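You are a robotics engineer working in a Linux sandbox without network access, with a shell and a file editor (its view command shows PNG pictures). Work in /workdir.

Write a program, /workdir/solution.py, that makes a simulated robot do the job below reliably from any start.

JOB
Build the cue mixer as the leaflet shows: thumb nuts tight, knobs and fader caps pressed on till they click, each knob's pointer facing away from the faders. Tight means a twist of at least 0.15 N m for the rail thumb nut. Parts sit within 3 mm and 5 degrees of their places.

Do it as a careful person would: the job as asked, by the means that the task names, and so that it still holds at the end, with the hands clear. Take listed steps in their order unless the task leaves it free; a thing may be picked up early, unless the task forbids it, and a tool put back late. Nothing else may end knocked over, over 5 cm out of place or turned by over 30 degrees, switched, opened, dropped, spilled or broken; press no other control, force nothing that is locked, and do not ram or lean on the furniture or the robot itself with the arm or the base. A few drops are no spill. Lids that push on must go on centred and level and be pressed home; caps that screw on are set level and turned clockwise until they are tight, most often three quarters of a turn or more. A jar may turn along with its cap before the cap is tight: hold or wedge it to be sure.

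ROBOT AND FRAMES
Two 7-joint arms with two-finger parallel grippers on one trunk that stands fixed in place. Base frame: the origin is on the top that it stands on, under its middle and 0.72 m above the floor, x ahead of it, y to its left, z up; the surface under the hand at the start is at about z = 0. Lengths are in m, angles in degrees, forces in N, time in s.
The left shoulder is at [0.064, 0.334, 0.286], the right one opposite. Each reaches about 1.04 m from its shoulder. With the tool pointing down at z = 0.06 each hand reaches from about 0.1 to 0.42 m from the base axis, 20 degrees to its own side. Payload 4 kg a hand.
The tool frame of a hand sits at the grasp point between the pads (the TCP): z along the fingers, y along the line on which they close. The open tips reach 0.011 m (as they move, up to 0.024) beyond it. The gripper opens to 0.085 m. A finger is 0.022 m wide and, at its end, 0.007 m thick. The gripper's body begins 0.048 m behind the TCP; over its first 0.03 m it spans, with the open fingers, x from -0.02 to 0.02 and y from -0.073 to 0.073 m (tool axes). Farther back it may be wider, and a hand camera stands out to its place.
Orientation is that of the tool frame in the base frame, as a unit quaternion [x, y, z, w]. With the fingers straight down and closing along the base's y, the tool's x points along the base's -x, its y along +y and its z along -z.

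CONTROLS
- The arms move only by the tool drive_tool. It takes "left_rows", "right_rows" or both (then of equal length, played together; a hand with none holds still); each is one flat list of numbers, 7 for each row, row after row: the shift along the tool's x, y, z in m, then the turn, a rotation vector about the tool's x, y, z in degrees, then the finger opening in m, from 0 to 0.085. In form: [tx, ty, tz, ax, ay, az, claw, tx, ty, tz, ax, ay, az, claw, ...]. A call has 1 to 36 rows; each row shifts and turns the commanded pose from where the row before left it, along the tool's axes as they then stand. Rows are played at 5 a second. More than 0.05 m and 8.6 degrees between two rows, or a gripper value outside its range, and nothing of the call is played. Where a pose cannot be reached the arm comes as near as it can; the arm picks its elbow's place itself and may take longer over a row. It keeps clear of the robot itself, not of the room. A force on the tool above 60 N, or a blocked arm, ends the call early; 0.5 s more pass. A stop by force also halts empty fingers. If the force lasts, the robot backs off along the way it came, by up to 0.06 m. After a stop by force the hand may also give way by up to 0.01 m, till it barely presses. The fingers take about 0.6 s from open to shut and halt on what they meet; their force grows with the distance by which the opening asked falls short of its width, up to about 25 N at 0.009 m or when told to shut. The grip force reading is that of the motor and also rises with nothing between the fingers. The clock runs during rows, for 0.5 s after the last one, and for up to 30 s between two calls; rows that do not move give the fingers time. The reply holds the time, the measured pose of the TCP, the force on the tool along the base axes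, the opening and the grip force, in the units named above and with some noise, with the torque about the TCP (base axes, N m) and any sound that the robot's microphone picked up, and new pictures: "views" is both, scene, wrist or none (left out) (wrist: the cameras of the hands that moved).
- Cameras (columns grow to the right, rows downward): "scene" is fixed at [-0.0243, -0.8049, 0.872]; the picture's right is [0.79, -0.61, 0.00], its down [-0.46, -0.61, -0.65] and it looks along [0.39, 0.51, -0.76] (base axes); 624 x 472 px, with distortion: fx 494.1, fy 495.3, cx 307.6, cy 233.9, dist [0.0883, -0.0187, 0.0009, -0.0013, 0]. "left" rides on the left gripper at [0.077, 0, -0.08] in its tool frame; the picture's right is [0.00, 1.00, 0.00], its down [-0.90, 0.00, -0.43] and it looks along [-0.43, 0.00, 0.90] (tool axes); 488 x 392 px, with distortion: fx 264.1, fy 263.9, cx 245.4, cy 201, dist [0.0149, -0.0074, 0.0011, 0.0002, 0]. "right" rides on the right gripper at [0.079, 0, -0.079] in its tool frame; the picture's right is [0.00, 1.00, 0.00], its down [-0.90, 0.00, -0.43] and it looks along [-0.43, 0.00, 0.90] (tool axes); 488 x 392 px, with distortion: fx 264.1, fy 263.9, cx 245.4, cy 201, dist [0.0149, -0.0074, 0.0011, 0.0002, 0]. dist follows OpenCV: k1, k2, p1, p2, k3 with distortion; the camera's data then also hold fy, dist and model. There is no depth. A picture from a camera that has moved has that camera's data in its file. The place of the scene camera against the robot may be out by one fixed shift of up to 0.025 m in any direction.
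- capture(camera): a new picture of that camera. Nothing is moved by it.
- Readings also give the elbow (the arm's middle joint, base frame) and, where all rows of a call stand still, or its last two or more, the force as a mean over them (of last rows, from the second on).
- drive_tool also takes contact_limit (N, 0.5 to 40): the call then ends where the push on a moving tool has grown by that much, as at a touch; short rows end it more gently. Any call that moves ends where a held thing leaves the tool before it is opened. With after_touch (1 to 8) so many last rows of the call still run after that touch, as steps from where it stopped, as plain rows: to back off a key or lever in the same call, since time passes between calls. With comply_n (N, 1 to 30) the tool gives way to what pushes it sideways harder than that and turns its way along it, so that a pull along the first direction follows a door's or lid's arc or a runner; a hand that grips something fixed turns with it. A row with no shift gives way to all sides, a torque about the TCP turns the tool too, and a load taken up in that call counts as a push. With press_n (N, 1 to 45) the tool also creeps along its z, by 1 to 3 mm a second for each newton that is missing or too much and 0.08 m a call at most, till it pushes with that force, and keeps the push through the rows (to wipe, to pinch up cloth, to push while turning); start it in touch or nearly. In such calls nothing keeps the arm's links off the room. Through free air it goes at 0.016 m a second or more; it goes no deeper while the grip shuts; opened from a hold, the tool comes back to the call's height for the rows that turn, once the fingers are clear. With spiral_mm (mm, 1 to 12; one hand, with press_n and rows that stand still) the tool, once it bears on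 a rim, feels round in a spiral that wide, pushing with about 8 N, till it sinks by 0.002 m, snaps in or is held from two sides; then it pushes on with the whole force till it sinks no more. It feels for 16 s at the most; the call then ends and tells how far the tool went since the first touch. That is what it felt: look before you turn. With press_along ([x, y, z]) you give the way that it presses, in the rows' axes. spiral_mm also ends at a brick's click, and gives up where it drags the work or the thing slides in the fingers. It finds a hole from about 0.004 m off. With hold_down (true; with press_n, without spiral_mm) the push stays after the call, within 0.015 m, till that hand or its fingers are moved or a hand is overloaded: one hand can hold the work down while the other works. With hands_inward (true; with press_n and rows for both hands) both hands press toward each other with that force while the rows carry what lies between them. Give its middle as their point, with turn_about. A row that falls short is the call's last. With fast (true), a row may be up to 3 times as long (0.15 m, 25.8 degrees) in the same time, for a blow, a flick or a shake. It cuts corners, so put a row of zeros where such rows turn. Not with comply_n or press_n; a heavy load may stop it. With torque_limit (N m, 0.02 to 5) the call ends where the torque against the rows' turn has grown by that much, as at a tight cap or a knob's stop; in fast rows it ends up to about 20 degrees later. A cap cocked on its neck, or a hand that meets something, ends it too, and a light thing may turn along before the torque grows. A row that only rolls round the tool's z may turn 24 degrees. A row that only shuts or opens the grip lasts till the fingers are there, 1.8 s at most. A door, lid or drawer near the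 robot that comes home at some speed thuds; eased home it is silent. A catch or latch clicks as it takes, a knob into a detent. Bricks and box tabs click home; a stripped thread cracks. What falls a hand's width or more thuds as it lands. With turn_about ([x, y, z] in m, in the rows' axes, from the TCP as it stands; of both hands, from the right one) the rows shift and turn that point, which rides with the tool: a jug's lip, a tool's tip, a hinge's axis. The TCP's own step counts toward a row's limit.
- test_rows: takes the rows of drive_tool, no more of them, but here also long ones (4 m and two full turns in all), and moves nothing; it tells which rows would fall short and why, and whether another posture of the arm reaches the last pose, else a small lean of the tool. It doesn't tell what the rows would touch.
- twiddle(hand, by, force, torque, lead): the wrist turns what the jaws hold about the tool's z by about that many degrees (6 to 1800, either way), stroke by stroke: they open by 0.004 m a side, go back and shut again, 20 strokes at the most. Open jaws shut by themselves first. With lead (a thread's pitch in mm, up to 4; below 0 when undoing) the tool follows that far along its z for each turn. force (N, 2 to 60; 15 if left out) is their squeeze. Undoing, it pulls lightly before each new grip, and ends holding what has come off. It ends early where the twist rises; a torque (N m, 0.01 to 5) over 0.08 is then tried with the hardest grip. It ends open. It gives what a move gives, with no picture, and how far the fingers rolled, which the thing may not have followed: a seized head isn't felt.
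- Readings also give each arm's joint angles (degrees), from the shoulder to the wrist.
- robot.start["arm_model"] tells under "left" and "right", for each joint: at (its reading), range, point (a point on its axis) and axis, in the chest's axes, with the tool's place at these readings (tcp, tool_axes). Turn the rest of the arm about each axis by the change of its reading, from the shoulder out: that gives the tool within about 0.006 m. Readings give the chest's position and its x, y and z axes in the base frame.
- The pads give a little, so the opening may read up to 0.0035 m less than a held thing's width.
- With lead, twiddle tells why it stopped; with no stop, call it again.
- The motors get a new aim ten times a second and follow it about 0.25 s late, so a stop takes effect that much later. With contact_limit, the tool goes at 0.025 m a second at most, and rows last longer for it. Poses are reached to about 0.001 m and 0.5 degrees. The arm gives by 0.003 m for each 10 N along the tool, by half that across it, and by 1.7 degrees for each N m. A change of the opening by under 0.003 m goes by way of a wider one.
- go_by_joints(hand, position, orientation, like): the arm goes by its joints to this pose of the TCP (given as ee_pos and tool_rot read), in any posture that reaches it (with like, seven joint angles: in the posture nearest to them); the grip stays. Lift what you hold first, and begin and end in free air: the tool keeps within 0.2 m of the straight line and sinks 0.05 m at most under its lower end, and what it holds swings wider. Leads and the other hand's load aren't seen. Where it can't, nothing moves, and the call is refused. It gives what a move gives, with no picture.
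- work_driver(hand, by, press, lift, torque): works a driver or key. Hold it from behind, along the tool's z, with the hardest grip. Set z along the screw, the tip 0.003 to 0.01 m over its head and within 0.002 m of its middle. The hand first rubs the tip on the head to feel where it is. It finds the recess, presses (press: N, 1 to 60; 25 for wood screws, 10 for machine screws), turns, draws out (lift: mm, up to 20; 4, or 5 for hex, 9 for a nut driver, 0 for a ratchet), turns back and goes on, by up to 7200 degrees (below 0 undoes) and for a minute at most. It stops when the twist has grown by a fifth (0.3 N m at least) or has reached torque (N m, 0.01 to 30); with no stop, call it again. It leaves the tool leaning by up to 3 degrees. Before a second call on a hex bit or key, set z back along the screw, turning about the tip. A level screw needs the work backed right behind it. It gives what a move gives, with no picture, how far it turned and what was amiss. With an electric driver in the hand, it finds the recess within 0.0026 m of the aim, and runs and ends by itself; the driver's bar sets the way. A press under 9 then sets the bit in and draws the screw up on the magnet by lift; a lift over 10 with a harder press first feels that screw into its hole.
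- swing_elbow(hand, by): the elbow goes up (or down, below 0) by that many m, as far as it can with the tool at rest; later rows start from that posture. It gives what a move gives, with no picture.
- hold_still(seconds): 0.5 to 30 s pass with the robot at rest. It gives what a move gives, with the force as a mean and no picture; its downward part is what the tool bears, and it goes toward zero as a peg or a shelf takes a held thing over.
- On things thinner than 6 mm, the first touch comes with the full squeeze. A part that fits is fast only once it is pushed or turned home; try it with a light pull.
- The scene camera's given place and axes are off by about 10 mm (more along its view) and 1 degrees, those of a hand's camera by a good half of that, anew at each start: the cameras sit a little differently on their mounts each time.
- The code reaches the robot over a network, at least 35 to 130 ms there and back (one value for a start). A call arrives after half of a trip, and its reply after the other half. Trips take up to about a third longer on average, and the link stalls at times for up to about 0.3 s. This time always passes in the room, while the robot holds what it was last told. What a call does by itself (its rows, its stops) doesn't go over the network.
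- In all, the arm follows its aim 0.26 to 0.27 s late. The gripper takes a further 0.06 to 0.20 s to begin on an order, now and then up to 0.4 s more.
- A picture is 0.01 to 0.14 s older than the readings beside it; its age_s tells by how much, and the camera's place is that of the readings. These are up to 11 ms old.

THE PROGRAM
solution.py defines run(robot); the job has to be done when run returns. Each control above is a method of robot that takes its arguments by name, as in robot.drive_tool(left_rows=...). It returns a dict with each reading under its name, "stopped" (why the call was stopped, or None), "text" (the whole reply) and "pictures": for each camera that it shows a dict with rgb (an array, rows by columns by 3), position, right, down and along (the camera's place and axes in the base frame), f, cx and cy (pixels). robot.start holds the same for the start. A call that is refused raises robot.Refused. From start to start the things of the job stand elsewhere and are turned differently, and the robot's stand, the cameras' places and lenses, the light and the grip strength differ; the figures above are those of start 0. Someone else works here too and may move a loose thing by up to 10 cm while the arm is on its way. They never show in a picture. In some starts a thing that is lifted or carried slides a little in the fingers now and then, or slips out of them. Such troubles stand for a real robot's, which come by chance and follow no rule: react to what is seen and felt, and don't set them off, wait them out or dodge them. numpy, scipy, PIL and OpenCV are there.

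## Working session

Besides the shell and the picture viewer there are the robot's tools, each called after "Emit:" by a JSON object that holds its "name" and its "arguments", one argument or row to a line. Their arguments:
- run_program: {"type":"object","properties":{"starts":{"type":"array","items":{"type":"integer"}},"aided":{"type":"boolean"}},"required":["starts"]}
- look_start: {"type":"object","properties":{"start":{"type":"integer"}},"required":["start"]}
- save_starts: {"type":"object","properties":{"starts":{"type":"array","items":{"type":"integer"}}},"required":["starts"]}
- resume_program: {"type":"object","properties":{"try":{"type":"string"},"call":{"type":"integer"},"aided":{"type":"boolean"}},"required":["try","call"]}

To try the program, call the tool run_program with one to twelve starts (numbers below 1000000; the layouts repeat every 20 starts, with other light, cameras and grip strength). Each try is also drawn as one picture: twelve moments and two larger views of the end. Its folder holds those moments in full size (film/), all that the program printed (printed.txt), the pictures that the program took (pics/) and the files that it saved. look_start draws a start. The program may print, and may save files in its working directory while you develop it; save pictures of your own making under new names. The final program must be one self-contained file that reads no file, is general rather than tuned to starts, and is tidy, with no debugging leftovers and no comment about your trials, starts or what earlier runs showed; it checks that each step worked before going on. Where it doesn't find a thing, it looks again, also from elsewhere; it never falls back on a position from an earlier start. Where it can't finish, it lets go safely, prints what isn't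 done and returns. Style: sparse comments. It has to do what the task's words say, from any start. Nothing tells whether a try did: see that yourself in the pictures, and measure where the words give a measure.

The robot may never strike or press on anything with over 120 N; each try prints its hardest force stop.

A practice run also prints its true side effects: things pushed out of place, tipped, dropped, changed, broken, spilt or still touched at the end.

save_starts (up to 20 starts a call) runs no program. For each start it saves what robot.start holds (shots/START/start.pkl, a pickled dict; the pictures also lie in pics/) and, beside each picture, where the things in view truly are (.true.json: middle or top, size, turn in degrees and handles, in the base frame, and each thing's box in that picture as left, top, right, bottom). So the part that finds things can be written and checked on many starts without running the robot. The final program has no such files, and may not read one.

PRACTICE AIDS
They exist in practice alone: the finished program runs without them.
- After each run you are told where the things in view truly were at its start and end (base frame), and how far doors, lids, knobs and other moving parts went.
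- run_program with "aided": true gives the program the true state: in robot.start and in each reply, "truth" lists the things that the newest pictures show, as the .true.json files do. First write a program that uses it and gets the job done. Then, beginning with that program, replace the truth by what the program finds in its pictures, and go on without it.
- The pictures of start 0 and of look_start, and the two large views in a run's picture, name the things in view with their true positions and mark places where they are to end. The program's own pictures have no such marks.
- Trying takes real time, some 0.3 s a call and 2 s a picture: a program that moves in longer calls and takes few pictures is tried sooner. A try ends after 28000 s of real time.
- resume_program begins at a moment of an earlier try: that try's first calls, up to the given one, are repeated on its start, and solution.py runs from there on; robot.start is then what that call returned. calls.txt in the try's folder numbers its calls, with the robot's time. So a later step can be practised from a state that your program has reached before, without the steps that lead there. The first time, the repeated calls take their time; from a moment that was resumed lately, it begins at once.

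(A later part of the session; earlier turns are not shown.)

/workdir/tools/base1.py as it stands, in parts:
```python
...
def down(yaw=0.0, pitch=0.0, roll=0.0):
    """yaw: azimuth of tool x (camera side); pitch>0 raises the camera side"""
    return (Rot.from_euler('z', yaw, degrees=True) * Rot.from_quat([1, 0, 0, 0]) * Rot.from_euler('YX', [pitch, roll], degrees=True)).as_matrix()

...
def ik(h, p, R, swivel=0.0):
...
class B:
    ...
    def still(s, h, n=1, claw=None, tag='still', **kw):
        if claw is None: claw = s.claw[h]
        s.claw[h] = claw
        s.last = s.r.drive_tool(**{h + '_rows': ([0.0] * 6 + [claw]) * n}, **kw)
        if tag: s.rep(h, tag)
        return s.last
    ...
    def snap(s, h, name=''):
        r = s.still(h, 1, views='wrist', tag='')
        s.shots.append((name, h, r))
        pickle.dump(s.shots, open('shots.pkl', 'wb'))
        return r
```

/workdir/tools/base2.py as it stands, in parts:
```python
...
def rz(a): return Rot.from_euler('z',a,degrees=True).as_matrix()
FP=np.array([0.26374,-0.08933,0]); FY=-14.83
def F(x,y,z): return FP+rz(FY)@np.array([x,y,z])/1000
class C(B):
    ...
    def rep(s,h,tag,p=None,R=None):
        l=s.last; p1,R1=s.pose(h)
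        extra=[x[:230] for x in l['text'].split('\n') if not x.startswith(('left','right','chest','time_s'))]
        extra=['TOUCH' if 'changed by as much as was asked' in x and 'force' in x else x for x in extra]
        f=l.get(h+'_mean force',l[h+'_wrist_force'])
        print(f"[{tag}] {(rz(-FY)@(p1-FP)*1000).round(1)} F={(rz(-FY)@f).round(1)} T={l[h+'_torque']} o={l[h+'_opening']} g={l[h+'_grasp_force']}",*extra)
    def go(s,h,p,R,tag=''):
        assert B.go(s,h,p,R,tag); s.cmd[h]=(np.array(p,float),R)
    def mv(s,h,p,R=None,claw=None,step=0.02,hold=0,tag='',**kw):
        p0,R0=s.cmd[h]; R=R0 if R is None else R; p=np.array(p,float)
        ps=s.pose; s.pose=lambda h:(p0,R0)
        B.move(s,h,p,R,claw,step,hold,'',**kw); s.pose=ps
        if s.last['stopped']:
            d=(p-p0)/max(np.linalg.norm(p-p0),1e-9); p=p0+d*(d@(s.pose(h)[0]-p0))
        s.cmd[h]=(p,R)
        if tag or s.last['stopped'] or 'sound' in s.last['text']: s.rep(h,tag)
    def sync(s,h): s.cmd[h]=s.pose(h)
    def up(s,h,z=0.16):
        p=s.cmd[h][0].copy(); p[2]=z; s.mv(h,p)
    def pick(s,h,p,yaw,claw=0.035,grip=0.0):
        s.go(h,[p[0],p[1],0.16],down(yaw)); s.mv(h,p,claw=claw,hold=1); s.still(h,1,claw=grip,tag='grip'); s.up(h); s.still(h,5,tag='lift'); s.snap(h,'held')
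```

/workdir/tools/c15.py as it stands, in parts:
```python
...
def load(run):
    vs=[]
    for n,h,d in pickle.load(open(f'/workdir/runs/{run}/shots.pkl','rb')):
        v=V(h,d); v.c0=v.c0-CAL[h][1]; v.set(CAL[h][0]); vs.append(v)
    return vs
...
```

```bash
cd /workdir; cat tools/base2.py; cat tools/ba.py; cat tools/ef.py; cat tools/c15.py; cat tools/sh.py
```

```text
import sys; sys.path.insert(0,'/workdir/tools')
from base1 import *
def rz(a): return Rot.from_euler('z',a,degrees=True).as_matrix()
FP=np.array([0.26374,-0.08933,0]); FY=-14.83
def F(x,y,z): return FP+rz(FY)@np.array([x,y,z])/1000
class C(B):
    def __init__(s,r):
        B.__init__(s,r); s.cmd={h:s.pose(h) for h in ('left','right')}
    def rep(s,h,tag,p=None,R=None):
        l=s.last; p1,R1=s.pose(h)
        extra=[x[:230] for x in l['text'].split('\n') if not x.startswith(('left','right','chest','time_s'))]
        extra=['TOUCH' if 'changed by as much as was asked' in x and 'force' in x else x for x in extra]
        f=l.get(h+'_mean force',l[h+'_wrist_force'])
        print(f"[{tag}] {(rz(-FY)@(p1-FP)*1000).round(1)} F={(rz(-FY)@f).round(1)} T={l[h+'_torque']} o={l[h+'_opening']} g={l[h+'_grasp_force']}",*extra)
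    def go(s,h,p,R,tag=''):
        assert B.go(s,h,p,R,tag); s.cmd[h]=(np.array(p,float),R)
    def mv(s,h,p,R=None,claw=None,step=0.02,hold=0,tag='',**kw):
        p0,R0=s.cmd[h]; R=R0 if R is None else R; p=np.array(p,float)
        ps=s.pose; s.pose=lambda h:(p0,R0)
        B.move(s,h,p,R,claw,step,hold,'',**kw); s.pose=ps
        if s.last['stopped']:
            d=(p-p0)/max(np.linalg.norm(p-p0),1e-9); p=p0+d*(d@(s.pose(h)[0]-p0))
        s.cmd[h]=(p,R)
        if tag or s.last['stopped'] or 'sound' in s.last['text']: s.rep(h,tag)
    def sync(s,h): s.cmd[h]=s.pose(h)
    def up(s,h,z=0.16):
        p=s.cmd[h][0].copy(); p[2]=z; s.mv(h,p)
    def pick(s,h,p,yaw,claw=0.035,grip=0.0):
        s.go(h,[p[0],p[1],0.16],down(yaw)); s.mv(h,p,claw=claw,hold=1); s.still(h,1,claw=grip,tag='grip'); s.up(h); s.still(h,5,tag='lift'); s.snap(h,'held')
import pickle,numpy as np,cv2,sys
from scipy.spatial.transform import Rotation as Rot
from scipy.optimize import least_squares
from PIL import Image
np.set_printoptions(precision=3,suppress=True,linewidth=200)
class V:
    def __init__(s,h,d):
        p=d['pictures'][h]; s.h=h; s.rgb=p['rgb']; s.c0=np.array(p['position']); s.R0=Rot.from_matrix(np.array([p['right'],p['down'],p['along']]).T).as_matrix()
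        s.K=np.array([[p['f'],0,p['cx']],[0,p['fy'],p['cy']],[0,0,1]]); s.D=np.array(p['dist'],float); s.d=d; s.set(np.zeros(6))
    def set(s,x):
        s.c=s.c0+s.R0@x[:3]; s.R=s.R0@Rot.from_rotvec(x[3:6]).as_matrix()
    def und(s,uv): return np.c_[cv2.undistortPoints(np.array(uv,float).reshape(-1,1,2),s.K,s.D)[:,0],np.ones(len(uv))]
    def proj(s,X):
        Y=(X-s.c)@s.R; x=Y[...,0]/Y[...,2]; y=Y[...,1]/Y[...,2]; r=x*x+y*y; k1,k2,p1,p2,_=s.D
        g=1+k1*r+k2*r*r
        return np.stack([s.K[0,0]*(x*g+2*p1*x*y+p2*(r+2*x*x))+s.K[0,2],s.K[1,1]*(y*g+p1*(r+2*y*y)+2*p2*x*y)+s.K[1,2]],-1)
    def ortho(s,o,ax,ay,xs,ys):
        X=o+xs[None,:,None]*ax+ys[:,None,None]*ay
        return cv2.remap(s.rgb,s.proj(X).astype(np.float32),None,cv2.INTER_CUBIC)
def sift_cal(vs):
    sf=cv2.SIFT_create(contrastThreshold=0.02,enable_precise_upscale=True)
    F=[]
    for v in vs:
        m=np.zeros(v.rgb.shape[:2],np.uint8); m[:225]=255; m[:340,180:320]=255
        k,d=sf.detectAndCompute(cv2.cvtColor(v.rgb,cv2.COLOR_RGB2GRAY),m); F.append((v.und([a.pt for a in k]),d))
    M=[]
    for i in range(len(vs)):
        for j in range(i):
            mm=[a for a,b in cv2.BFMatcher().knnMatch(F[i][1],F[j][1],2) if a.distance<0.75*b.distance]
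            if mm: M.append((i,j,F[i][0][[a.queryIdx for a in mm]],F[j][0][[a.trainIdx for a in mm]]))
    def res(x):
        for v in vs: v.set(x[:6] if v.h=='left' else x[6:])
        out=[]
        for i,j,a,b in M:
            a=a@vs[i].R.T; b=b@vs[j].R.T; t=vs[j].c-vs[i].c; n=np.cross(t,a); n/=np.linalg.norm(n,axis=1)[:,None]
            out.append((n*b).sum(1)/np.linalg.norm(b,axis=1)*264)
        return np.concatenate(out+[x*20])
    x=np.zeros(12)
    for f in (10,3,1,0.4): x=least_squares(res,x,loss='cauchy',f_scale=f,x_scale=0.01).x
    r=res(x); print('inl',(abs(r)<1).sum(),len(r),np.median(abs(r[abs(r)<1])))
    for y in (x[:6],x[6:]): print(y[:3]*1000,np.degrees(y[3:]))
    return x
def ticks(im,xs,ys,step=0.01):
    im=im.copy()
    for g in np.arange(-.3,.3,step):
        i=np.argmin(abs(xs-g))
        if 0<i<len(xs)-1: im[::6,i]=(0,255,255); cv2.putText(im,f'{g*1000:.0f}',(i-10,12),0,0.35,(255,0,255),1)
        i=np.argmin(abs(ys-g))
        if 0<i<len(ys)-1: im[i,::6]=(0,255,255); cv2.putText(im,f'{g*1000:.0f}',(0,i+4),0,0.35,(255,0,255),1)
    return im
from ba import *
from scipy import ndimage as ndi
LUM=np.array([1,1,1.])/3; RED=np.array([1,-.5,-.5]); 
def seg(a,b,n,w,ridge=0,step=0.005,name=''):
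    a=np.array(a,float);b=np.array(b,float); k=step if isinstance(step,int) else 20
    t=(np.arange(k)+.5)/k
    return dict(X=a+t[:,None]*(b-a),T=np.tile((b-a)/np.linalg.norm(b-a),(k,1)),N=np.tile(np.array(n,float),(k,1)),W=np.tile(w,(k,1)),r=np.full(k,ridge),name=np.array([name]*k))
def circ(c,r,w,k=12,name=''):
    a=np.arange(k)*2*np.pi/k; N=np.c_[np.cos(a),np.sin(a),0*a]
    return dict(X=np.array(c)+r*N,T=np.c_[-np.sin(a),np.cos(a),0*a],N=N,W=np.tile(w,(k,1)),r=np.zeros(k),name=np.array([name]*k))
def cat(L): return {k:np.concatenate([l[k] for l in L]) for k in L[0]}
def fingermask(v):
    m=np.zeros(v.rgb.shape[:2],bool); m[4:222,4:-4]=1; m[4:340,180:315]=1
    return m
def measure(v,E,R,p,w,thr=3,mask=None):
    X=E['X']@R.T+p; u=v.proj(X); t=v.proj(X+1e-4*E['T']@R.T)-u; n=np.c_[-t[:,1],t[:,0]]; n/=np.linalg.norm(n,axis=1)[:,None]
    n*=np.sign(((v.proj(X+1e-4*E['N']@R.T)-u)*n).sum(1))[:,None]
    s=np.arange(-w-3,w+3.01,.25)
    P=cv2.remap(v.rgb.astype(np.float32),(u[:,None]+s[None,:,None]*n[:,None]).astype(np.float32),None,cv2.INTER_CUBIC)
    f=(P*E['W'][:,None]).sum(2)
    g=ndi.gaussian_filter1d(f,2.4,axis=1,order=1)*4; g2=-ndi.gaussian_filter1d(f-f.mean(1)[:,None],4.5,axis=1,order=2)*30
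    ga=np.linalg.norm(ndi.gaussian_filter1d(P,2.4,axis=1,order=1),axis=2)*4/1.7
    g=np.where((abs(E['W']).sum(1)==0)[:,None],ga,g)
    g=np.where(E['r'][:,None]>0,g2,g)[:,12:-12]; s=s[12:-12]
    k=g.argmax(1); okk=(k>0)&(k<len(s)-1); k=np.clip(k,1,len(s)-2); i=np.arange(len(k))
    a,b,c=g[i,k-1],g[i,k],g[i,k+1]; d=s[k]+.125*(a-c)/np.minimum(a-2*b+c,-1e-9)
    m=fingermask(v) if mask is None else mask; ui=np.clip(u.round().astype(int),0,[487,391])
    okk&=(b>thr)&m[ui[:,1],ui[:,0]]
    return np.nonzero(okk)[0],(u+d[:,None]*n)[okk],n[okk]
def frame(g):
    L=[]; z=g['zd']
    for s in (-1,1):
        L+=[seg([s*g['bx'],-.065,z],[s*g['bx'],.065,z],[s,0,0],LUM,name='bx'),seg([-.08,s*g['by'],z],[.08,s*g['by'],z],[0,s,0],LUM,name='by'),
            seg([s*g['ci'],-.07,g['ciz']],[s*g['ci'],.07,g['ciz']],[s,0,0],RED,name='ci'),seg([s*g['co'],-.09,g['coz']],[s*g['co'],.09,g['coz']],[s,0,0],-RED,name='co')]
        for t in (-1,1):
            L+=[circ([s*g['sx'],t*g['sy'],g['wz']],g['wr'],-LUM,name='w'),seg([s*g['seam'],t*.074,g['seamz']],[s*g['seam'],t*.09,g['seamz']],[1,0,0],-LUM,1,6,name='seam')]
    L+=[seg([-.1,g['back'],g['backz']],[.1,g['back'],g['backz']],[0,1,0],LUM,name='back'),seg([-.1,g['oi'],g['oz']],[.1,g['oi'],g['oz']],[0,-1,0],RED,name='oi'),seg([-.1,g['oo'],g['oz']],[.1,g['oo'],g['oz']],[0,1,0],RED,name='oo')]
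    for k in (-1.5,-.5,.5,1.5): L.append(seg([k*g['pitch'],-.012,g['cz']],[k*g['pitch'],.043,g['cz']],[1,0,0],np.array([1,0,0.]),1,12,name='con'))
    return cat(L)
G0=dict(zd=.0388,bx=.0864,by=.0714,ci=.1165,ciz=.0388,co=.1275,coz=.0395,sx=.104,sy=.082,wz=.0416,wr=.0072,seam=.0856,seamz=.0387,back=.1002,backz=.0382,oi=-.0927,oo=-.0991,oz=.0394,pitch=.044,cz=.012)
def draw(v,X,sc=3,pts=None):
    im=cv2.resize(v.rgb,None,fx=sc,fy=sc,interpolation=cv2.INTER_CUBIC)
    for u in v.proj(X): cv2.circle(im,tuple(((u+.5)*sc-.5).round().astype(int).tolist()),1,(0,255,255),-1)
    if pts is not None:
        for u in pts: cv2.circle(im,tuple(((u+.5)*sc-.5).round().astype(int).tolist()),1,(255,0,255),-1)
    return im
import sys; sys.path.insert(0,'/workdir/tools')
from ef import *
from sh import grid
CAL={'left':(np.r_[np.array([-4.486,9.507,-10.094])/1000,np.radians([-0.335,-0.026,-0.052])],np.array([-0.374,0.685,0.9])/1000),'right':(np.r_[np.array([3.942,-2.337,-4.031])/1000,np.radians([0.111,0.424,-0.393])],np.array([0.732,-0.329,-1.5])/1000)}
def load(run):
    vs=[]
    for n,h,d in pickle.load(open(f'/workdir/runs/{run}/shots.pkl','rb')):
        v=V(h,d); v.c0=v.c0-CAL[h][1]; v.set(CAL[h][0]); vs.append(v)
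    return vs
def rz(a): return Rot.from_euler('z',a,degrees=True).as_matrix()
def gam(im,g=.7): return (255*(im/255.)**g).astype(np.uint8)
import pickle,sys,numpy as np,cv2
from PIL import Image
def grid(ims,n,out):
    h=max(i.shape[0] for i in ims); w=max(i.shape[1] for i in ims)
    ims=[np.pad(i,((0,h-i.shape[0]),(0,w-i.shape[1]),(0,0))) for i in ims]
    while len(ims)%n: ims.append(np.zeros_like(ims[0]))
    Image.fromarray(np.vstack([np.hstack(ims[i:i+n]) for i in range(0,len(ims),n)])).save(out)
if __name__=='__main__':
    S=pickle.load(open(sys.argv[1]+'/shots.pkl','rb'))
    sc=float(sys.argv[2]); n=int(sys.argv[3]); idx=[int(a) for a in sys.argv[4:]] or range(len(S))
    ims=[]
    for i in idx:
        name,h,r=S[i]
        im=cv2.resize(r['pictures'][h]['rgb'],None,fx=sc,fy=sc,interpolation=cv2.INTER_CUBIC)
        cv2.putText(im,f'{i} {name}',(5,20),0,0.6,(255,0,255),2)
        ims.append(im)
    grid(ims,n,'/workdir/my/z.png')
```

View /workdir/start0/pics/000_scene.png

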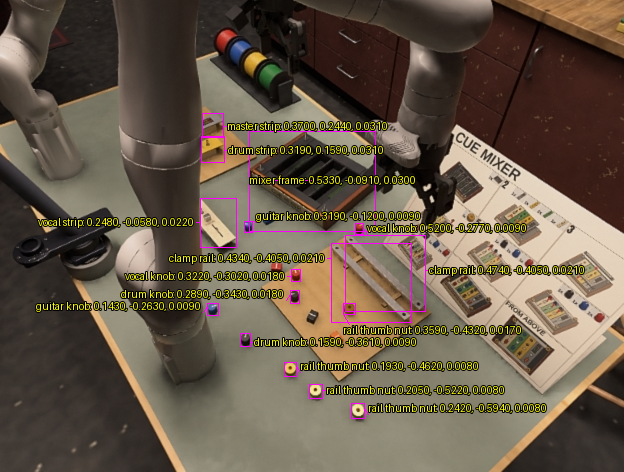

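```bash
cd /workdir; python3 tools/sh.py runs/007_start15 1 4; ls shots/0 shots/0/* my pics | head -100; cat solution.py
```

```text
shots/0/start.pkl

my:
cal15.npy
m0.png
m12.png
m18.png
m6.png
z.png

pics:

shots/0:
pics
start.pkl

shots/0/pics:
000_left.json
000_left.png
000_left.true.json
000_right.json
000_right.png
000_right.true.json
000_scene.json
000_scene.png
000_scene.true.json
import sys; sys.path.insert(0,'/workdir/tools')
from base2 import *
def run(robot):
    b = C(robot)
    def tr(n):
        b.snap(h,n); print('   ',[((rz(-FY)@(t['centre']-FP)*1000).round(1),round(t['yaw']-FY),t['tilt']) for t in b.last['truth'] if n in t['name'] and t['centre'][2]>.03])
    b.go('right', [0.2, -0.65, 0.35], down(-60))
    h='left'
    b.pick(h,np.r_[.383,.195,.009]+rz(-99)@[0,-.006,.031+.0243],-99,0.026)
    b.go(h,F(-66,-6,160),down(FY)); b.mv(h,F(-66,-6,96)); b.still(h,10,press_n=10,spiral_mm=4,tag='spiral'); b.sync(h)
    b.still(h,1,claw=0.026); b.up(h)
    for (c,yaw,x,y,dyaw) in (([.462,-.143,0],39,-66,57,0),([.161,-.252,0],-91,-66,22,180+12)):
        b.pick(h,np.array(c)+[0,0,.005+.0243],yaw,0.032)
        b.go(h,F(x,y,160),down(FY+dyaw))
        for dx,dy in ([(1,0),(2,0),(-1,0),(-2,0),(0,0)] if y==57 else []):
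            b.mv(h,F(x+dx,y+dy,90))
            b.mv(h,F(x+dx,y+dy,66),step=0.001,contact_limit=3,tag=f'knob {dx} {dy}')
            if dx or dy: b.up(h,0.09)
        if y==57:
            for f in (5,10,15,20,25): b.still(h,6,press_n=f,tag=f'press{f}'); print({k:v for k,v in b.last.items() if not k.startswith(('left','right','text','chest','truth','pictures','time','stopped'))})
        else:
            b.mv(h,F(x+2,y+1,87)); b.still(h,10,press_n=20,spiral_mm=4,tag='spiral')
        b.sync(h); tr('knob')
        p,R=b.cmd[h]
        b.mv(h,p+[0,0,.002],step=.0003,contact_limit=3,tag='pull'); b.sync(h);p,R=b.cmd[h]
        b.mv(h,p,rz(-8)@R,torque_limit=.15,tag='twist'); b.sync(h)
        b.still(h,1,claw=0.028); b.up(h,.12); tr('knob'); b.up(h)
    b.pick(h,[.4957,-.2516,.003+.0243],-14,0.03)
    x,y=-66,-47; b.go(h,F(x,y,160),down(FY-90))
    for dx,dy in [(2,0),(1,0),(0,2),(0,-2),(0,0)]:
        b.mv(h,F(x+dx,y+dy,85))
        b.mv(h,F(x+dx,y+dy,62),step=0.001,contact_limit=3,tag=f'cap {dx} {dy}')
        if dx or dy: b.up(h,0.085)
    for f in (5,10,15,20): b.still(h,6,press_n=f,tag=f'press{f}')
    b.sync(h); p,R=b.cmd[h]; b.mv(h,p+rz(FY)@[0,.003,0],step=.0003,contact_limit=3,tag='slide'); b.mv(h,p)
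    b.still(h,1,claw=0.028); b.up(h,.12); tr('cap'); b.up(h)
    b.go('left', [0.3, 0.35, 0.25], down(-60)); h='right'
    b.pick(h,[.274,-.561,.004+.0243],-45,0.035)
    b.go(h,F(104,82,160),down(FY+45)); b.mv(h,F(106,83,90))
    b.still(h,8,press_n=8,spiral_mm=4,tag='spiral')
    for i in range(3):
        t=time.time();b.last=robot.twiddle(hand=h,by=1800,lead=1.0,torque=0.2); b.rep(h,'tw'); print(b.last['time_s'],time.time()-t,{k:v for k,v in b.last.items() if not k.startswith(('left','right','text','chest','truth'))}); b.claw[h]=b.last[h+'_opening']; tr('nut')
```

View /workdir/my/z.png

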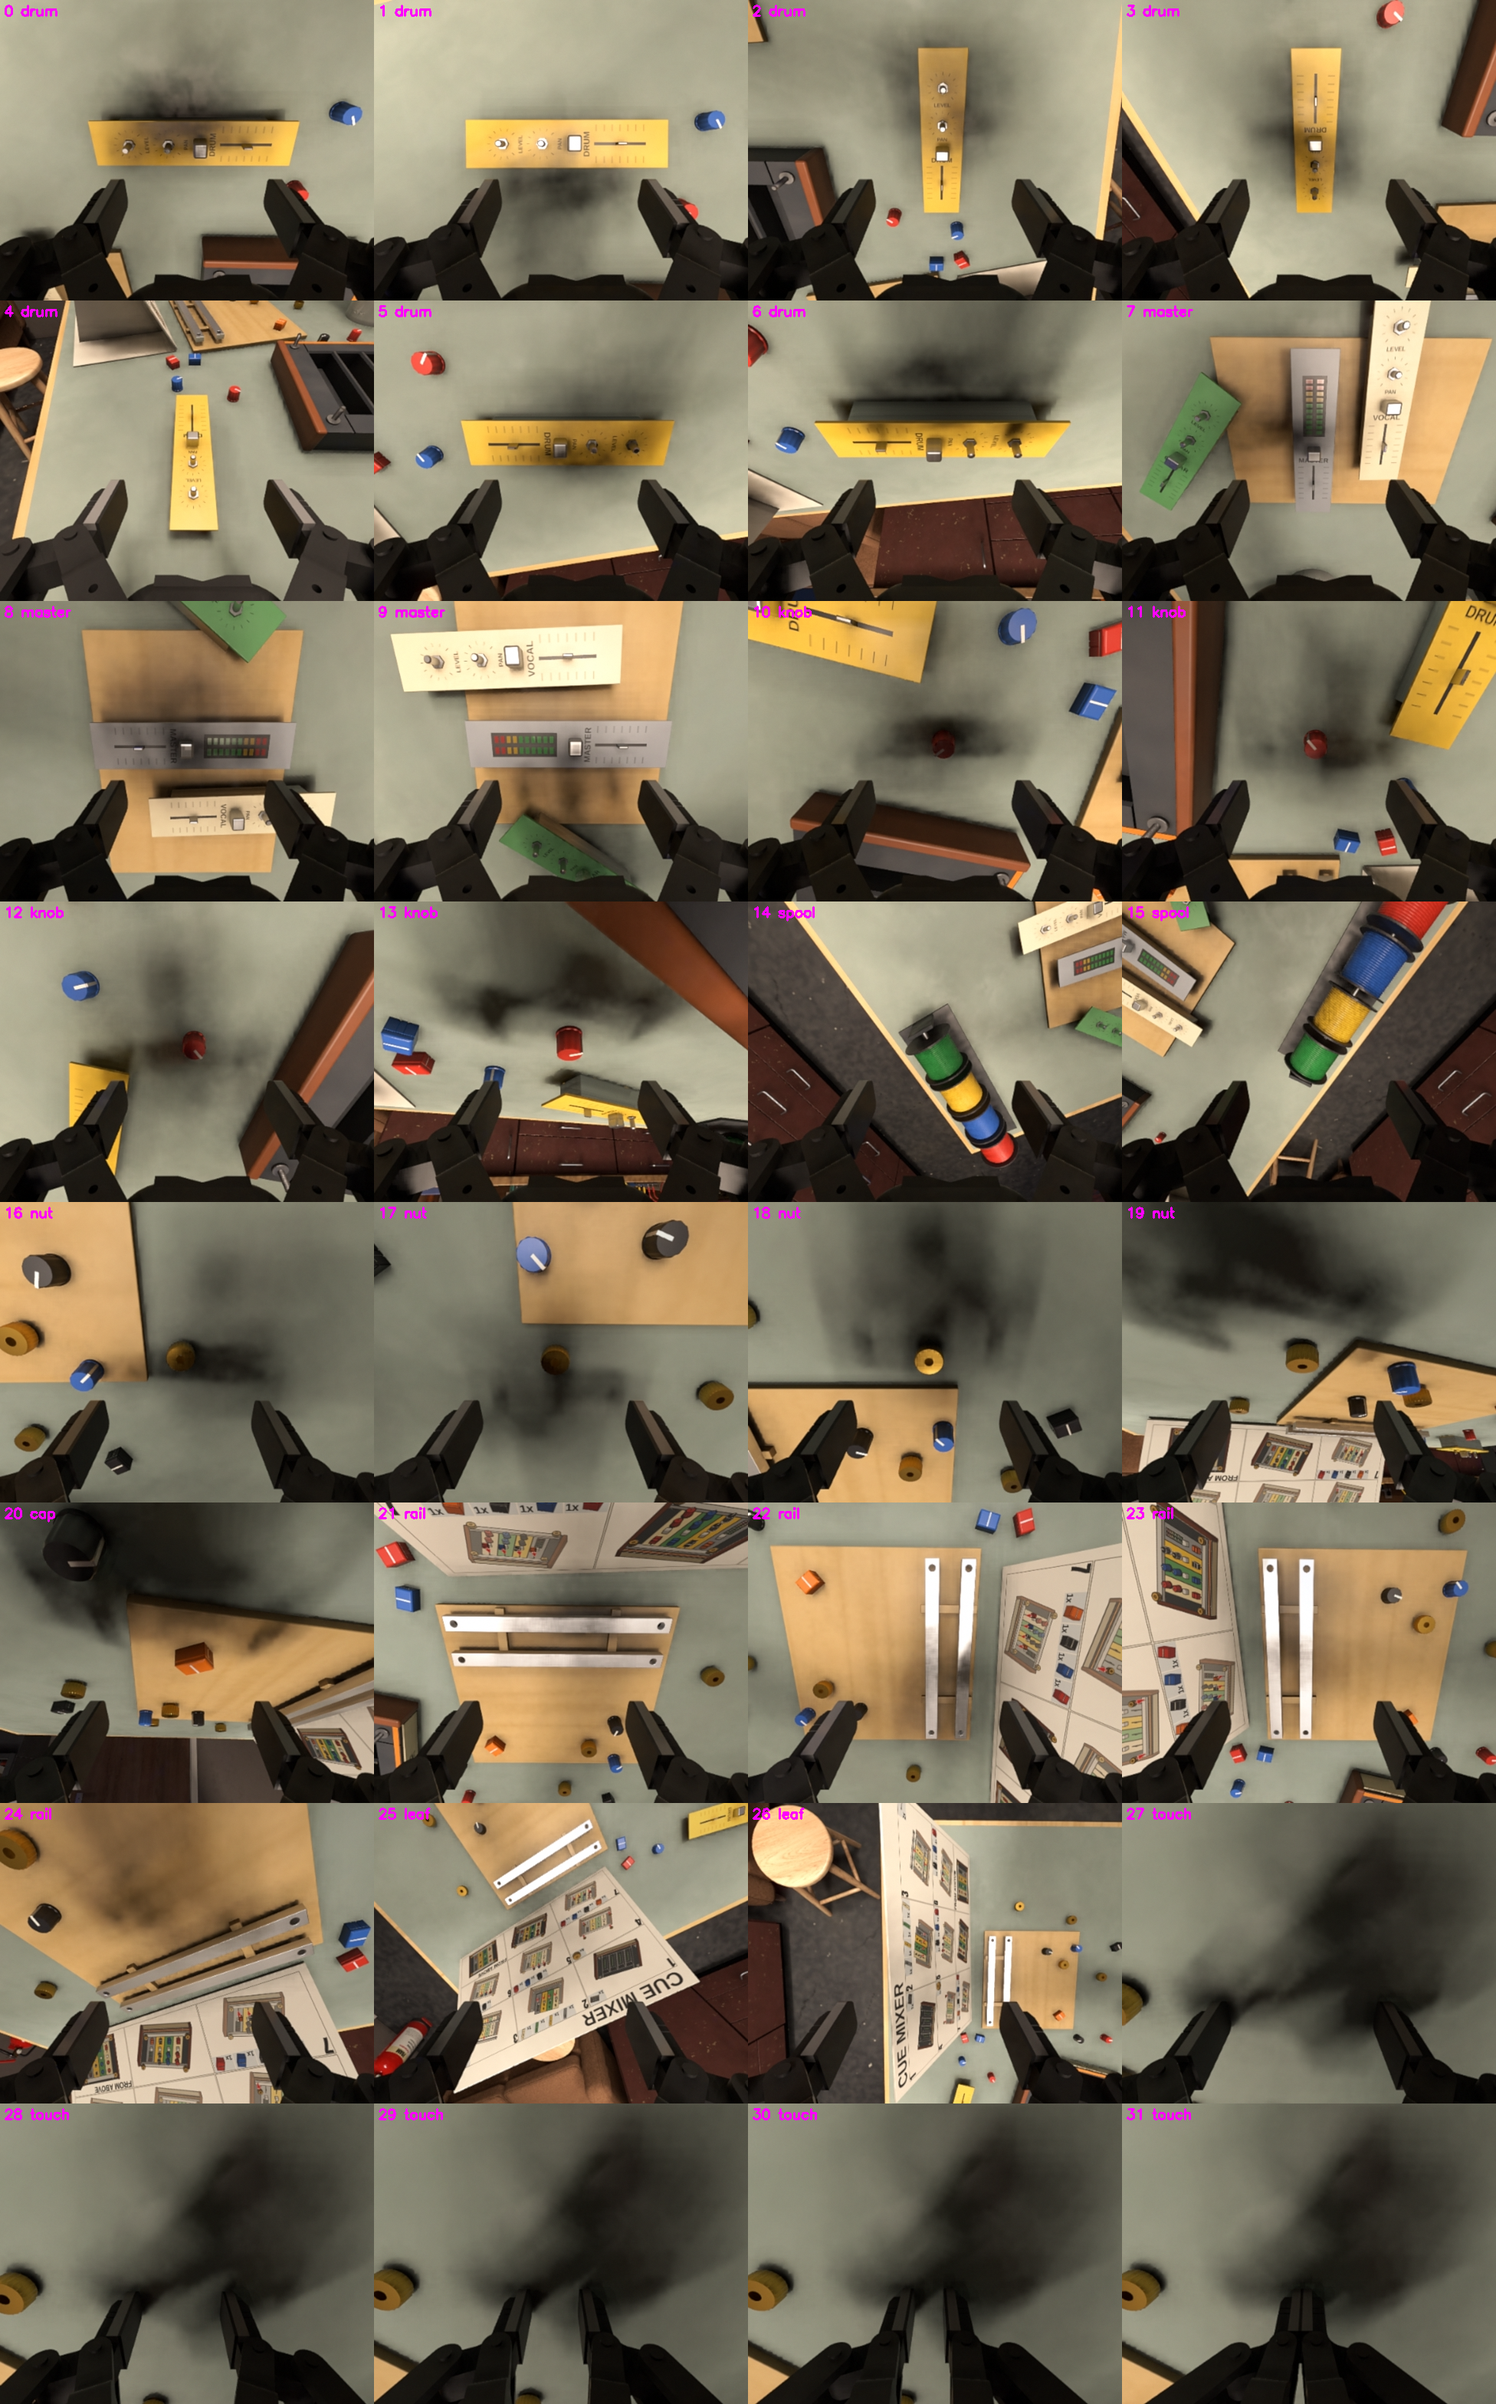

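```bash
cd /workdir; cat runs/011_start15/printed.txt | cut -c1-250 | head -60; python3 - <<'E'
import json,glob
for f in glob.glob('shots/15/pics/*.true.json'):
    d=json.load(open(f))
    print(f, type(d))
    for t in (d if isinstance(d,list) else d.get('things',d)): print(t)
E
```

```text
[grip] [ 36.7 304.4  64.8] F=[0.2 0.2 0.3] T=[0.0, -0.07, 0.0] o=0.0119 g=41.4
[lift] [ 35.2 304.4 160.5] F=[ 0.   0.1 -1.7] T=[0.05, 0.01, -0.02] o=0.0119 g=41.8
[spiral] [-65.5  -5.3  66.9] F=[0.2 0.5 5.5] T=[0.01, 0.01, 0.09] o=0.0119 g=41.8 the left tool went since the first touch: [0.0006, 0.0006, -0.0007]
[still] [-65.4  -6.2  67.4] F=[ 0.3 -1.5 -0.8] T=[-0.01, 0.03, -0.01] o=0.026 g=0.1
[grip] [205.1  -1.   29.3] F=[-0.   0.   0.1] T=[-0.02, -0.01, 0.02] o=0.0183 g=41.4
[lift] [205.6  -1.3 159.6] F=[ 0.1 -0.1 -0. ] T=[0.01, 0.02, 0.0] o=0.0183 g=41.7
[knob 1 0] [-65.3  56.7  72.8] F=[-0.6  0.5 -2.3] T=[0.03, 0.03, -0.01] o=0.0183 g=42.1 heard: snap TOUCH
[knob 2 0] [-65.1  56.5  73. ] F=[-3.3  1.7  1.9] T=[0.03, 0.08, 0.04] o=0.0183 g=40.9 TOUCH
[knob -1 0] [-66.5  57.2  83.2] F=[ 1.7  0.1 -1.8] T=[0.08, -0.07, -0.02] o=0.0183 g=41.7 TOUCH
[knob -2 0] [-66.7  56.8  83. ] F=[ 3.6 -0.4 -3. ] T=[0.05, -0.15, -0.01] o=0.0183 g=41.3 TOUCH
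[knob 0 0] [-66.3  57.4  73.6] F=[ 0.2  0.9 -1.2] T=[-0.03, 0.06, -0.01] o=0.0183 g=41.5 TOUCH
[press5] [-65.4  56.7  72.7] F=[-1.4  0.5  2.4] T=[0.02, 0.1, -0.03] o=0.0183 g=41.7
{}
[press10] [-65.3  56.7  72.7] F=[-2.2  1.5  8. ] T=[0.05, 0.08, -0.01] o=0.0183 g=41.9
{}
[press15] [-65.3  56.7  72.7] F=[-2.5  2.7 12.8] T=[0.1, 0.11, 0.01] o=0.0183 g=42.3
{}
[press20] [-65.4  56.7  72.7] F=[-3.3  3.7 17.8] T=[0.15, 0.15, -0.01] o=0.0183 g=41.5
{}
[press25] [-65.4  56.7  72.7] F=[-4.1  4.4 22.8] T=[0.16, 0.14, 0.01] o=0.0183 g=41.7
{}
    [(array([-65.4,  56.5,  52. ]), 0, 0)]
[pull] [-65.4  56.8  72.9] F=[-0.3  0.3 -1. ] T=[-0.01, 0.04, -0.02] o=0.0183 g=42.2 TOUCH
[twist] [-65.9  57.   73.5] F=[-1.3 -0.1 -0.1] T=[0.01, 0.05, -0.28] o=0.0183 g=41.8 stopped in row 1 (left hand): the torque grew by the amount asked; the commanded pose is now the measured one
[still] [-64.9  56.5  73.4] F=[-0.4  0.  -0.6] T=[-0.01, -0.01, 0.0] o=0.0279 g=0.1
    [(array([-66.6,  57.2,  52. ]), 0, 0)]
refused it found no way there; nothing moved
Traceback (most recent call last):
  File "solution.py", line 13, in run
    b.pick(h,np.array(c)+[0,0,.005+.0243],yaw,0.032)
    ~~~~~~^^^^^^^^^^^^^^^^^^^^^^^^^^^^^^^^^^^^^^^^^^
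  File "/workdir/tools/base2.py", line 29, in pick
    s.go(h,[p[0],p[1],0.16],down(yaw)); s.mv(h,p,claw=claw,hold=1); s.still(h,1,claw=grip,tag='grip'); s.up(h); s.still(h,5,tag='lift'); s.snap(h,'held')
    ~~~~^^^^^^^^^^^^^^^^^^^^^^^^^^^^^^
  File "/workdir/tools/base2.py", line 16, in go
    assert B.go(s,h,p,R,tag); s.cmd[h]=(np.array(p,float),R)
           ~~~~^^^^^^^^^^^^^
AssertionError
shots/15/pics/000_scene.true.json <class 'dict'>
{'name': 'mixer frame', 'centre': [0.264, -0.089, 0.03], 'size': [0.256, 0.204, 0.059], 'yaw': -15.0, 'tilt': 0, 'foot_top_z': [0.0, 0.059], 'box': [166, 172, 297, 262]}
{'name': 'vocal strip', 'centre': [0.383, 0.195, 0.031], 'size': [0.043, 0.18, 0.044], 'yaw': -99.0, 'tilt': 0, 'foot_top_z': [0.009, 0.053], 'box': [191, 124, 266, 152]}
{'name': 'guitar strip', 'centre': [0.365, 0.414, 0.027], 'size': [0.043, 0.18, 0.044], 'yaw': -141.0, 'tilt': 6, 'foot_top_z': [-0.002, 0.056], 'box': [198, 99, 226, 117]}
{'name': 'drum strip', 'centre': [0.553, -0.045, 0.022], 'size': [0.043, 0.18, 0.044], 'yaw': -14.0, 'tilt': 0, 'foot_top_z': [0.0, 0.044], 'box': [317, 146, 357, 194]}
{'name': 'master strip', 'centre': [0.35, 0.273, 0.031], 'size': [0.043, 0.18, 0.044], 'yaw': -101.0, 'tilt': 0, 'foot_top_z': [0.009, 0.053], 'box': [189, 115, 242, 140]}
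{'name': 'clamp rail', 'centre': [0.434, -0.405, 0.021], 'size': [0.228, 0.016, 0.009], 'yaw': -90.0, 'tilt': 0, 'foot_top_z': [0.016, 0.025], 'box': [344, 243, 425, 331]}
{'name': 'clamp rail', 'centre': [0.474, -0.405, 0.021], 'size': [0.228, 0.016, 0.009], 'yaw': -90.0, 'tilt': 0, 'foot_top_z': [0.016, 0.025], 'box': [361, 238, 444, 323]}
{'name': 'rail thumb nut', 'centre': [0.406, -0.593, 0.008], 'size': [0.022, 0.022, 0.015], 'yaw': -71.0, 'tilt': 0, 'foot_top_z': [0.0, 0.015], 'box': [427, 365, 443, 381]}
{'name': 'rail thumb nut', 'centre': [0.274, -0.561, 0.008], 'size': [0.022, 0.022, 0.015], 'yaw': -63.0, 'tilt': 0, 'foot_top_z': [0.0, 0.015], 'box': [342, 384, 357, 400]}
{'name': 'rail thumb nut', 'centre': [0.188, -0.417, 0.008], 'size': [0.022, 0.022, 0.015], 'yaw': -16.0, 'tilt': 0, 'foot_top_z': [0.0, 0.015], 'box': [251, 338, 264, 353]}
{'name': 'rail thumb nut', 'centre': [0.292, -0.449, 0.017], 'size': [0.022, 0.022, 0.015], 'yaw': 148.0, 'tilt': 0, 'foot_top_z': [0.009, 0.024], 'box': [317, 324, 330, 338]}
{'name': 'vocal knob', 'centre': [0.462, -0.143, 0.009], 'size': [0.018, 0.018, 0.018], 'yaw': 39.0, 'tilt': 0, 'foot_top_z': [0.0, 0.018], 'box': [318, 201, 327, 212]}
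{'name': 'guitar knob', 'centre': [0.541, -0.188, 0.009], 'size': [0.018, 0.018, 0.018], 'yaw': 102.0, 'tilt': 0, 'foot_top_z': [0.0, 0.018], 'box': [360, 202, 369, 213]}
{'name': 'drum knob', 'centre': [0.234, -0.251, 0.009], 'size': [0.018, 0.018, 0.018], 'yaw': -79.0, 'tilt': 0, 'foot_top_z': [0.0, 0.018], 'box': [239, 266, 250, 280]}
{'name': 'vocal knob', 'centre': [0.161, -0.252, 0.009], 'size': [0.018, 0.018, 0.018], 'yaw': 89.0, 'tilt': 0, 'foot_top_z': [0.0, 0.018], 'box': [202, 280, 213, 293]}
{'name': 'guitar knob', 'centre': [0.262, -0.49, 0.018], 'size': [0.018, 0.018, 0.018], 'yaw': -137.0, 'tilt': 0, 'foot_top_z': [0.009, 0.027], 'box': [314, 349, 326, 366]}
shots/15/pics/000_right.true.json <class 'dict'>
{'name': 'mixer frame', 'centre': [0.264, -0.089, 0.03], 'size': [0.256, 0.204, 0.059], 'yaw': -15.0, 'tilt': 0, 'foot_top_z': [0.0, 0.059]}
{'name': 'vocal strip', 'centre': [0.383, 0.195, 0.031], 'size': [0.043, 0.18, 0.044], 'yaw': -99.0, 'tilt': 0, 'foot_top_z': [0.009, 0.053]}
{'name': 'guitar strip', 'centre': [0.365, 0.414, 0.027], 'size': [0.043, 0.18, 0.044], 'yaw': -141.0, 'tilt': 6, 'foot_top_z': [-0.002, 0.056]}
{'name': 'drum strip', 'centre': [0.553, -0.045, 0.022], 'size': [0.043, 0.18, 0.044], 'yaw': -14.0, 'tilt': 0, 'foot_top_z': [0.0, 0.044]}
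{'name': 'master strip', 'centre': [0.35, 0.273, 0.031], 'size': [0.043, 0.18, 0.044], 'yaw': -101.0, 'tilt': 0, 'foot_top_z': [0.009, 0.053]}
{'name': 'clamp rail', 'centre': [0.434, -0.405, 0.021], 'size': [0.228, 0.016, 0.009], 'yaw': -90.0, 'tilt': 0, 'foot_top_z': [0.016, 0.025], 'box': [261, 94, 447, 109]}
{'name': 'clamp rail', 'centre': [0.474, -0.405, 0.021], 'size': [0.228, 0.016, 0.009], 'yaw': -90.0, 'tilt': 0, 'foot_top_z': [0.016, 0.025], 'box': [260, 126, 437, 141]}
{'name': 'rail thumb nut', 'centre': [0.406, -0.593, 0.008], 'size': [0.022, 0.022, 0.015], 'yaw': -71.0, 'tilt': 0, 'foot_top_z': [0.0, 0.015], 'box': [192, 67, 211, 86]}
{'name': 'rail thumb nut', 'centre': [0.274, -0.561, 0.008], 'size': [0.022, 0.022, 0.015], 'yaw': -63.0, 'tilt': 0, 'foot_top_z': [0.0, 0.015]}
{'name': 'rail thumb nut', 'centre': [0.188, -0.417, 0.008], 'size': [0.022, 0.022, 0.015], 'yaw': -16.0, 'tilt': 0, 'foot_top_z': [0.0, 0.015]}
{'name': 'rail thumb nut', 'centre': [0.292, -0.449, 0.017], 'size': [0.022, 0.022, 0.015], 'yaw': 148.0, 'tilt': 0, 'foot_top_z': [0.009, 0.024]}
{'name': 'vocal knob', 'centre': [0.462, -0.143, 0.009], 'size': [0.018, 0.018, 0.018], 'yaw': 39.0, 'tilt': 0, 'foot_top_z': [0.0, 0.018]}
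{'name': 'guitar knob', 'centre': [0.541, -0.188, 0.009], 'size': [0.018, 0.018, 0.018], 'yaw': 102.0, 'tilt': 0, 'foot_top_z': [0.0, 0.018], 'box': [473, 171, 496, 187]}
{'name': 'drum knob', 'centre': [0.234, -0.251, 0.009], 'size': [0.018, 0.018, 0.018], 'yaw': -79.0, 'tilt': 0, 'foot_top_z': [0.0, 0.018]}
{'name': 'vocal knob', 'centre': [0.161, -0.252, 0.009], 'size': [0.018, 0.018, 0.018], 'yaw': 89.0, 'tilt': 0, 'foot_top_z': [0.0, 0.018]}
{'name': 'guitar knob', 'centre': [0.262, -0.49, 0.018], 'size': [0.018, 0.018, 0.018], 'yaw': -137.0, 'tilt': 0, 'foot_top_z': [0.009, 0.027]}
shots/15/pics/000_left.true.json <class 'dict'>
{'name': 'mixer frame', 'centre': [0.264, -0.089, 0.03], 'size': [0.256, 0.204, 0.059], 'yaw': -15.0, 'tilt': 0, 'foot_top_z': [0.0, 0.059], 'box': [105, -2, 326, 174]}
{'name': 'vocal strip', 'centre': [0.383, 0.195, 0.031], 'size': [0.043, 0.18, 0.044], 'yaw': -99.0, 'tilt': 0, 'foot_top_z': [0.009, 0.053], 'box': [404, 66, 499, 217]}
{'name': 'guitar strip', 'centre': [0.365, 0.414, 0.027], 'size': [0.043, 0.18, 0.044], 'yaw': -141.0, 'tilt': 6, 'foot_top_z': [-0.002, 0.056]}
{'name': 'drum strip', 'centre': [0.553, -0.045, 0.022], 'size': [0.043, 0.18, 0.044], 'yaw': -14.0, 'tilt': 0, 'foot_top_z': [0.0, 0.044], 'box': [191, 231, 313, 280]}
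{'name': 'master strip', 'centre': [0.35, 0.273, 0.031], 'size': [0.043, 0.18, 0.044], 'yaw': -101.0, 'tilt': 0, 'foot_top_z': [0.009, 0.053], 'box': [467, 114, 499, 195]}
{'name': 'clamp rail', 'centre': [0.434, -0.405, 0.021], 'size': [0.228, 0.016, 0.009], 'yaw': -90.0, 'tilt': 0, 'foot_top_z': [0.016, 0.025], 'box': [-8, 178, 75, 191]}
{'name': 'clamp rail', 'centre': [0.474, -0.405, 0.021], 'size': [0.228, 0.016, 0.009], 'yaw': -90.0, 'tilt': 0, 'foot_top_z': [0.016, 0.025], 'box': [-8, 204, 83, 217]}
{'name': 'rail thumb nut', 'centre': [0.406, -0.593, 0.008], 'size': [0.022, 0.022, 0.015], 'yaw': -71.0, 'tilt': 0, 'foot_top_z': [0.0, 0.015]}
{'name': 'rail thumb nut', 'centre': [0.274, -0.561, 0.008], 'size': [0.022, 0.022, 0.015], 'yaw': -63.0, 'tilt': 0, 'foot_top_z': [0.0, 0.015]}
{'name': 'rail thumb nut', 'centre': [0.188, -0.417, 0.008], 'size': [0.022, 0.022, 0.015], 'yaw': -16.0, 'tilt': 0, 'foot_top_z': [0.0, 0.015]}
{'name': 'rail thumb nut', 'centre': [0.292, -0.449, 0.017], 'size': [0.022, 0.022, 0.015], 'yaw': 148.0, 'tilt': 0, 'foot_top_z': [0.009, 0.024]}
{'name': 'vocal knob', 'centre': [0.462, -0.143, 0.009], 'size': [0.018, 0.018, 0.018], 'yaw': 39.0, 'tilt': 0, 'foot_top_z': [0.0, 0.018], 'box': [178, 190, 193, 207]}
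{'name': 'guitar knob', 'centre': [0.541, -0.188, 0.009], 'size': [0.018, 0.018, 0.018], 'yaw': 102.0, 'tilt': 0, 'foot_top_z': [0.0, 0.018], 'box': [163, 237, 169, 250]}
{'name': 'drum knob', 'centre': [0.234, -0.251, 0.009], 'size': [0.018, 0.018, 0.018], 'yaw': -79.0, 'tilt': 0, 'foot_top_z': [0.0, 0.018], 'box': [49, -2, 76, 19]}
{'name': 'vocal knob', 'centre': [0.161, -0.252, 0.009], 'size': [0.018, 0.018, 0.018], 'yaw': 89.0, 'tilt': 0, 'foot_top_z': [0.0, 0.018]}
{'name': 'guitar knob', 'centre': [0.262, -0.49, 0.018], 'size': [0.018, 0.018, 0.018], 'yaw': -137.0, 'tilt': 0, 'foot_top_z': [0.009, 0.027]}
```

```bash
cd /workdir; cat > solution.py <<'E'
import sys; sys.path.insert(0,'/workdir/tools')
from base2 import *
def run(robot):
    b = C(robot)
    def tr(n):
        b.snap(h,n); print('   ',[(t['name'],(rz(-FY)@(t['centre']-FP)*1000).round(1),round(t['yaw']-FY),t['tilt']) for t in b.last['truth'] if (n in t['name'] or 'vocal strip' in t['name']) and t['centre'][2]>.03])
    b.go('right', [0.2, -0.65, 0.35], down(-60))
    h='left'
    b.pick(h,np.r_[.383,.195,.009]+rz(-99)@[0,-.006,.031+.0243],-99,0.026)
    b.go(h,F(-66,-6,160),down(FY)); b.mv(h,F(-66,-6,96)); b.still(h,10,press_n=10,spiral_mm=4,tag='spiral'); b.sync(h)
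    b.still(h,1,claw=0.026); b.up(h)
    for (c,yaw,x,y,dyaw,off) in (([.462,-.143,0],39,-66,57,3,(2,1)),([.541,-.188,0],102-180,-66,22,180+12,(0,0))):
        b.pick(h,np.array(c)+[0,0,.005+.0243],yaw,0.032)
        b.go(h,F(x,y,160),down(FY+dyaw-(180 if dyaw>90 else 0)*0))
        b.mv(h,F(x+off[0],y+off[1],87)); b.still(h,10,press_n=12,spiral_mm=4,tag='spiral')
        b.sync(h); tr('knob')
        p,R=b.cmd[h]
        b.mv(h,p+[0,0,.005],step=.001,hold=3,tag='pull'); tr('knob'); b.mv(h,p,step=.001)
        b.still(h,1,claw=0.028); b.up(h,.12); tr('knob'); b.up(h)
    b.pick(h,[.4957,-.2516,.003+.0243],-14,0.03)
    x,y=-66,-47; b.go(h,F(x,y,160),down(FY-90))
    for dx,dy in [(2,0),(0,3),(0,2),(1,0),(0,0)]:
        b.mv(h,F(x+dx,y+dy,85))
        b.mv(h,F(x+dx,y+dy,62),step=0.001,contact_limit=3,tag=f'cap {dx} {dy}')
        if 'snap' in b.last['text']: break
        if dx or dy: b.up(h,0.085)
    for f in (5,10,15): b.still(h,6,press_n=f,tag=f'press{f}')
    b.sync(h); p,R=b.cmd[h]; b.mv(h,p+rz(FY)@[0,.003,0],step=.0003,contact_limit=3,tag='slide'); b.mv(h,p)
    b.still(h,1,claw=0.028); b.up(h,.12); tr('cap'); b.up(h)
    b.go('left', [0.3, 0.35, 0.25], down(-60)); h='right'
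    b.pick(h,[.274,-.561,.004+.0243],-45,0.035)
    b.go(h,F(104,82,160),down(FY+45)); b.mv(h,F(106,83,90))
    b.still(h,8,press_n=8,spiral_mm=4,tag='spiral')
    for i in range(4):
        t=time.time();b.last=robot.twiddle(hand=h,by=1800,lead=1.0,torque=0.2); b.rep(h,'tw'); print(b.last['time_s'],time.time()-t,{k:v for k,v in b.last.items() if not k.startswith(('left','right','text','chest','truth'))}); b.claw[h]=b.last[h+'_opening']; tr('nut')
E
python3 - <<'E'
import sys; sys.path.insert(0,'/workdir/tools')
from base2 import *
print(ik('left',F(-66,22,160),down(FY+192)), ik('left',np.array([.541,-.188,.16]),down(-78)),ik('left',F(-66,-47,160),down(FY-90)))
E
```

```text
[ 69.0981  23.4751   0.     106.6305  -0.      49.8944 113.7319] [47.1211 69.7976  0.     13.2246  0.     96.9777 30.8789] [74.0611 29.8184  0.     95.4745 -0.     54.7072 30.7689]
```

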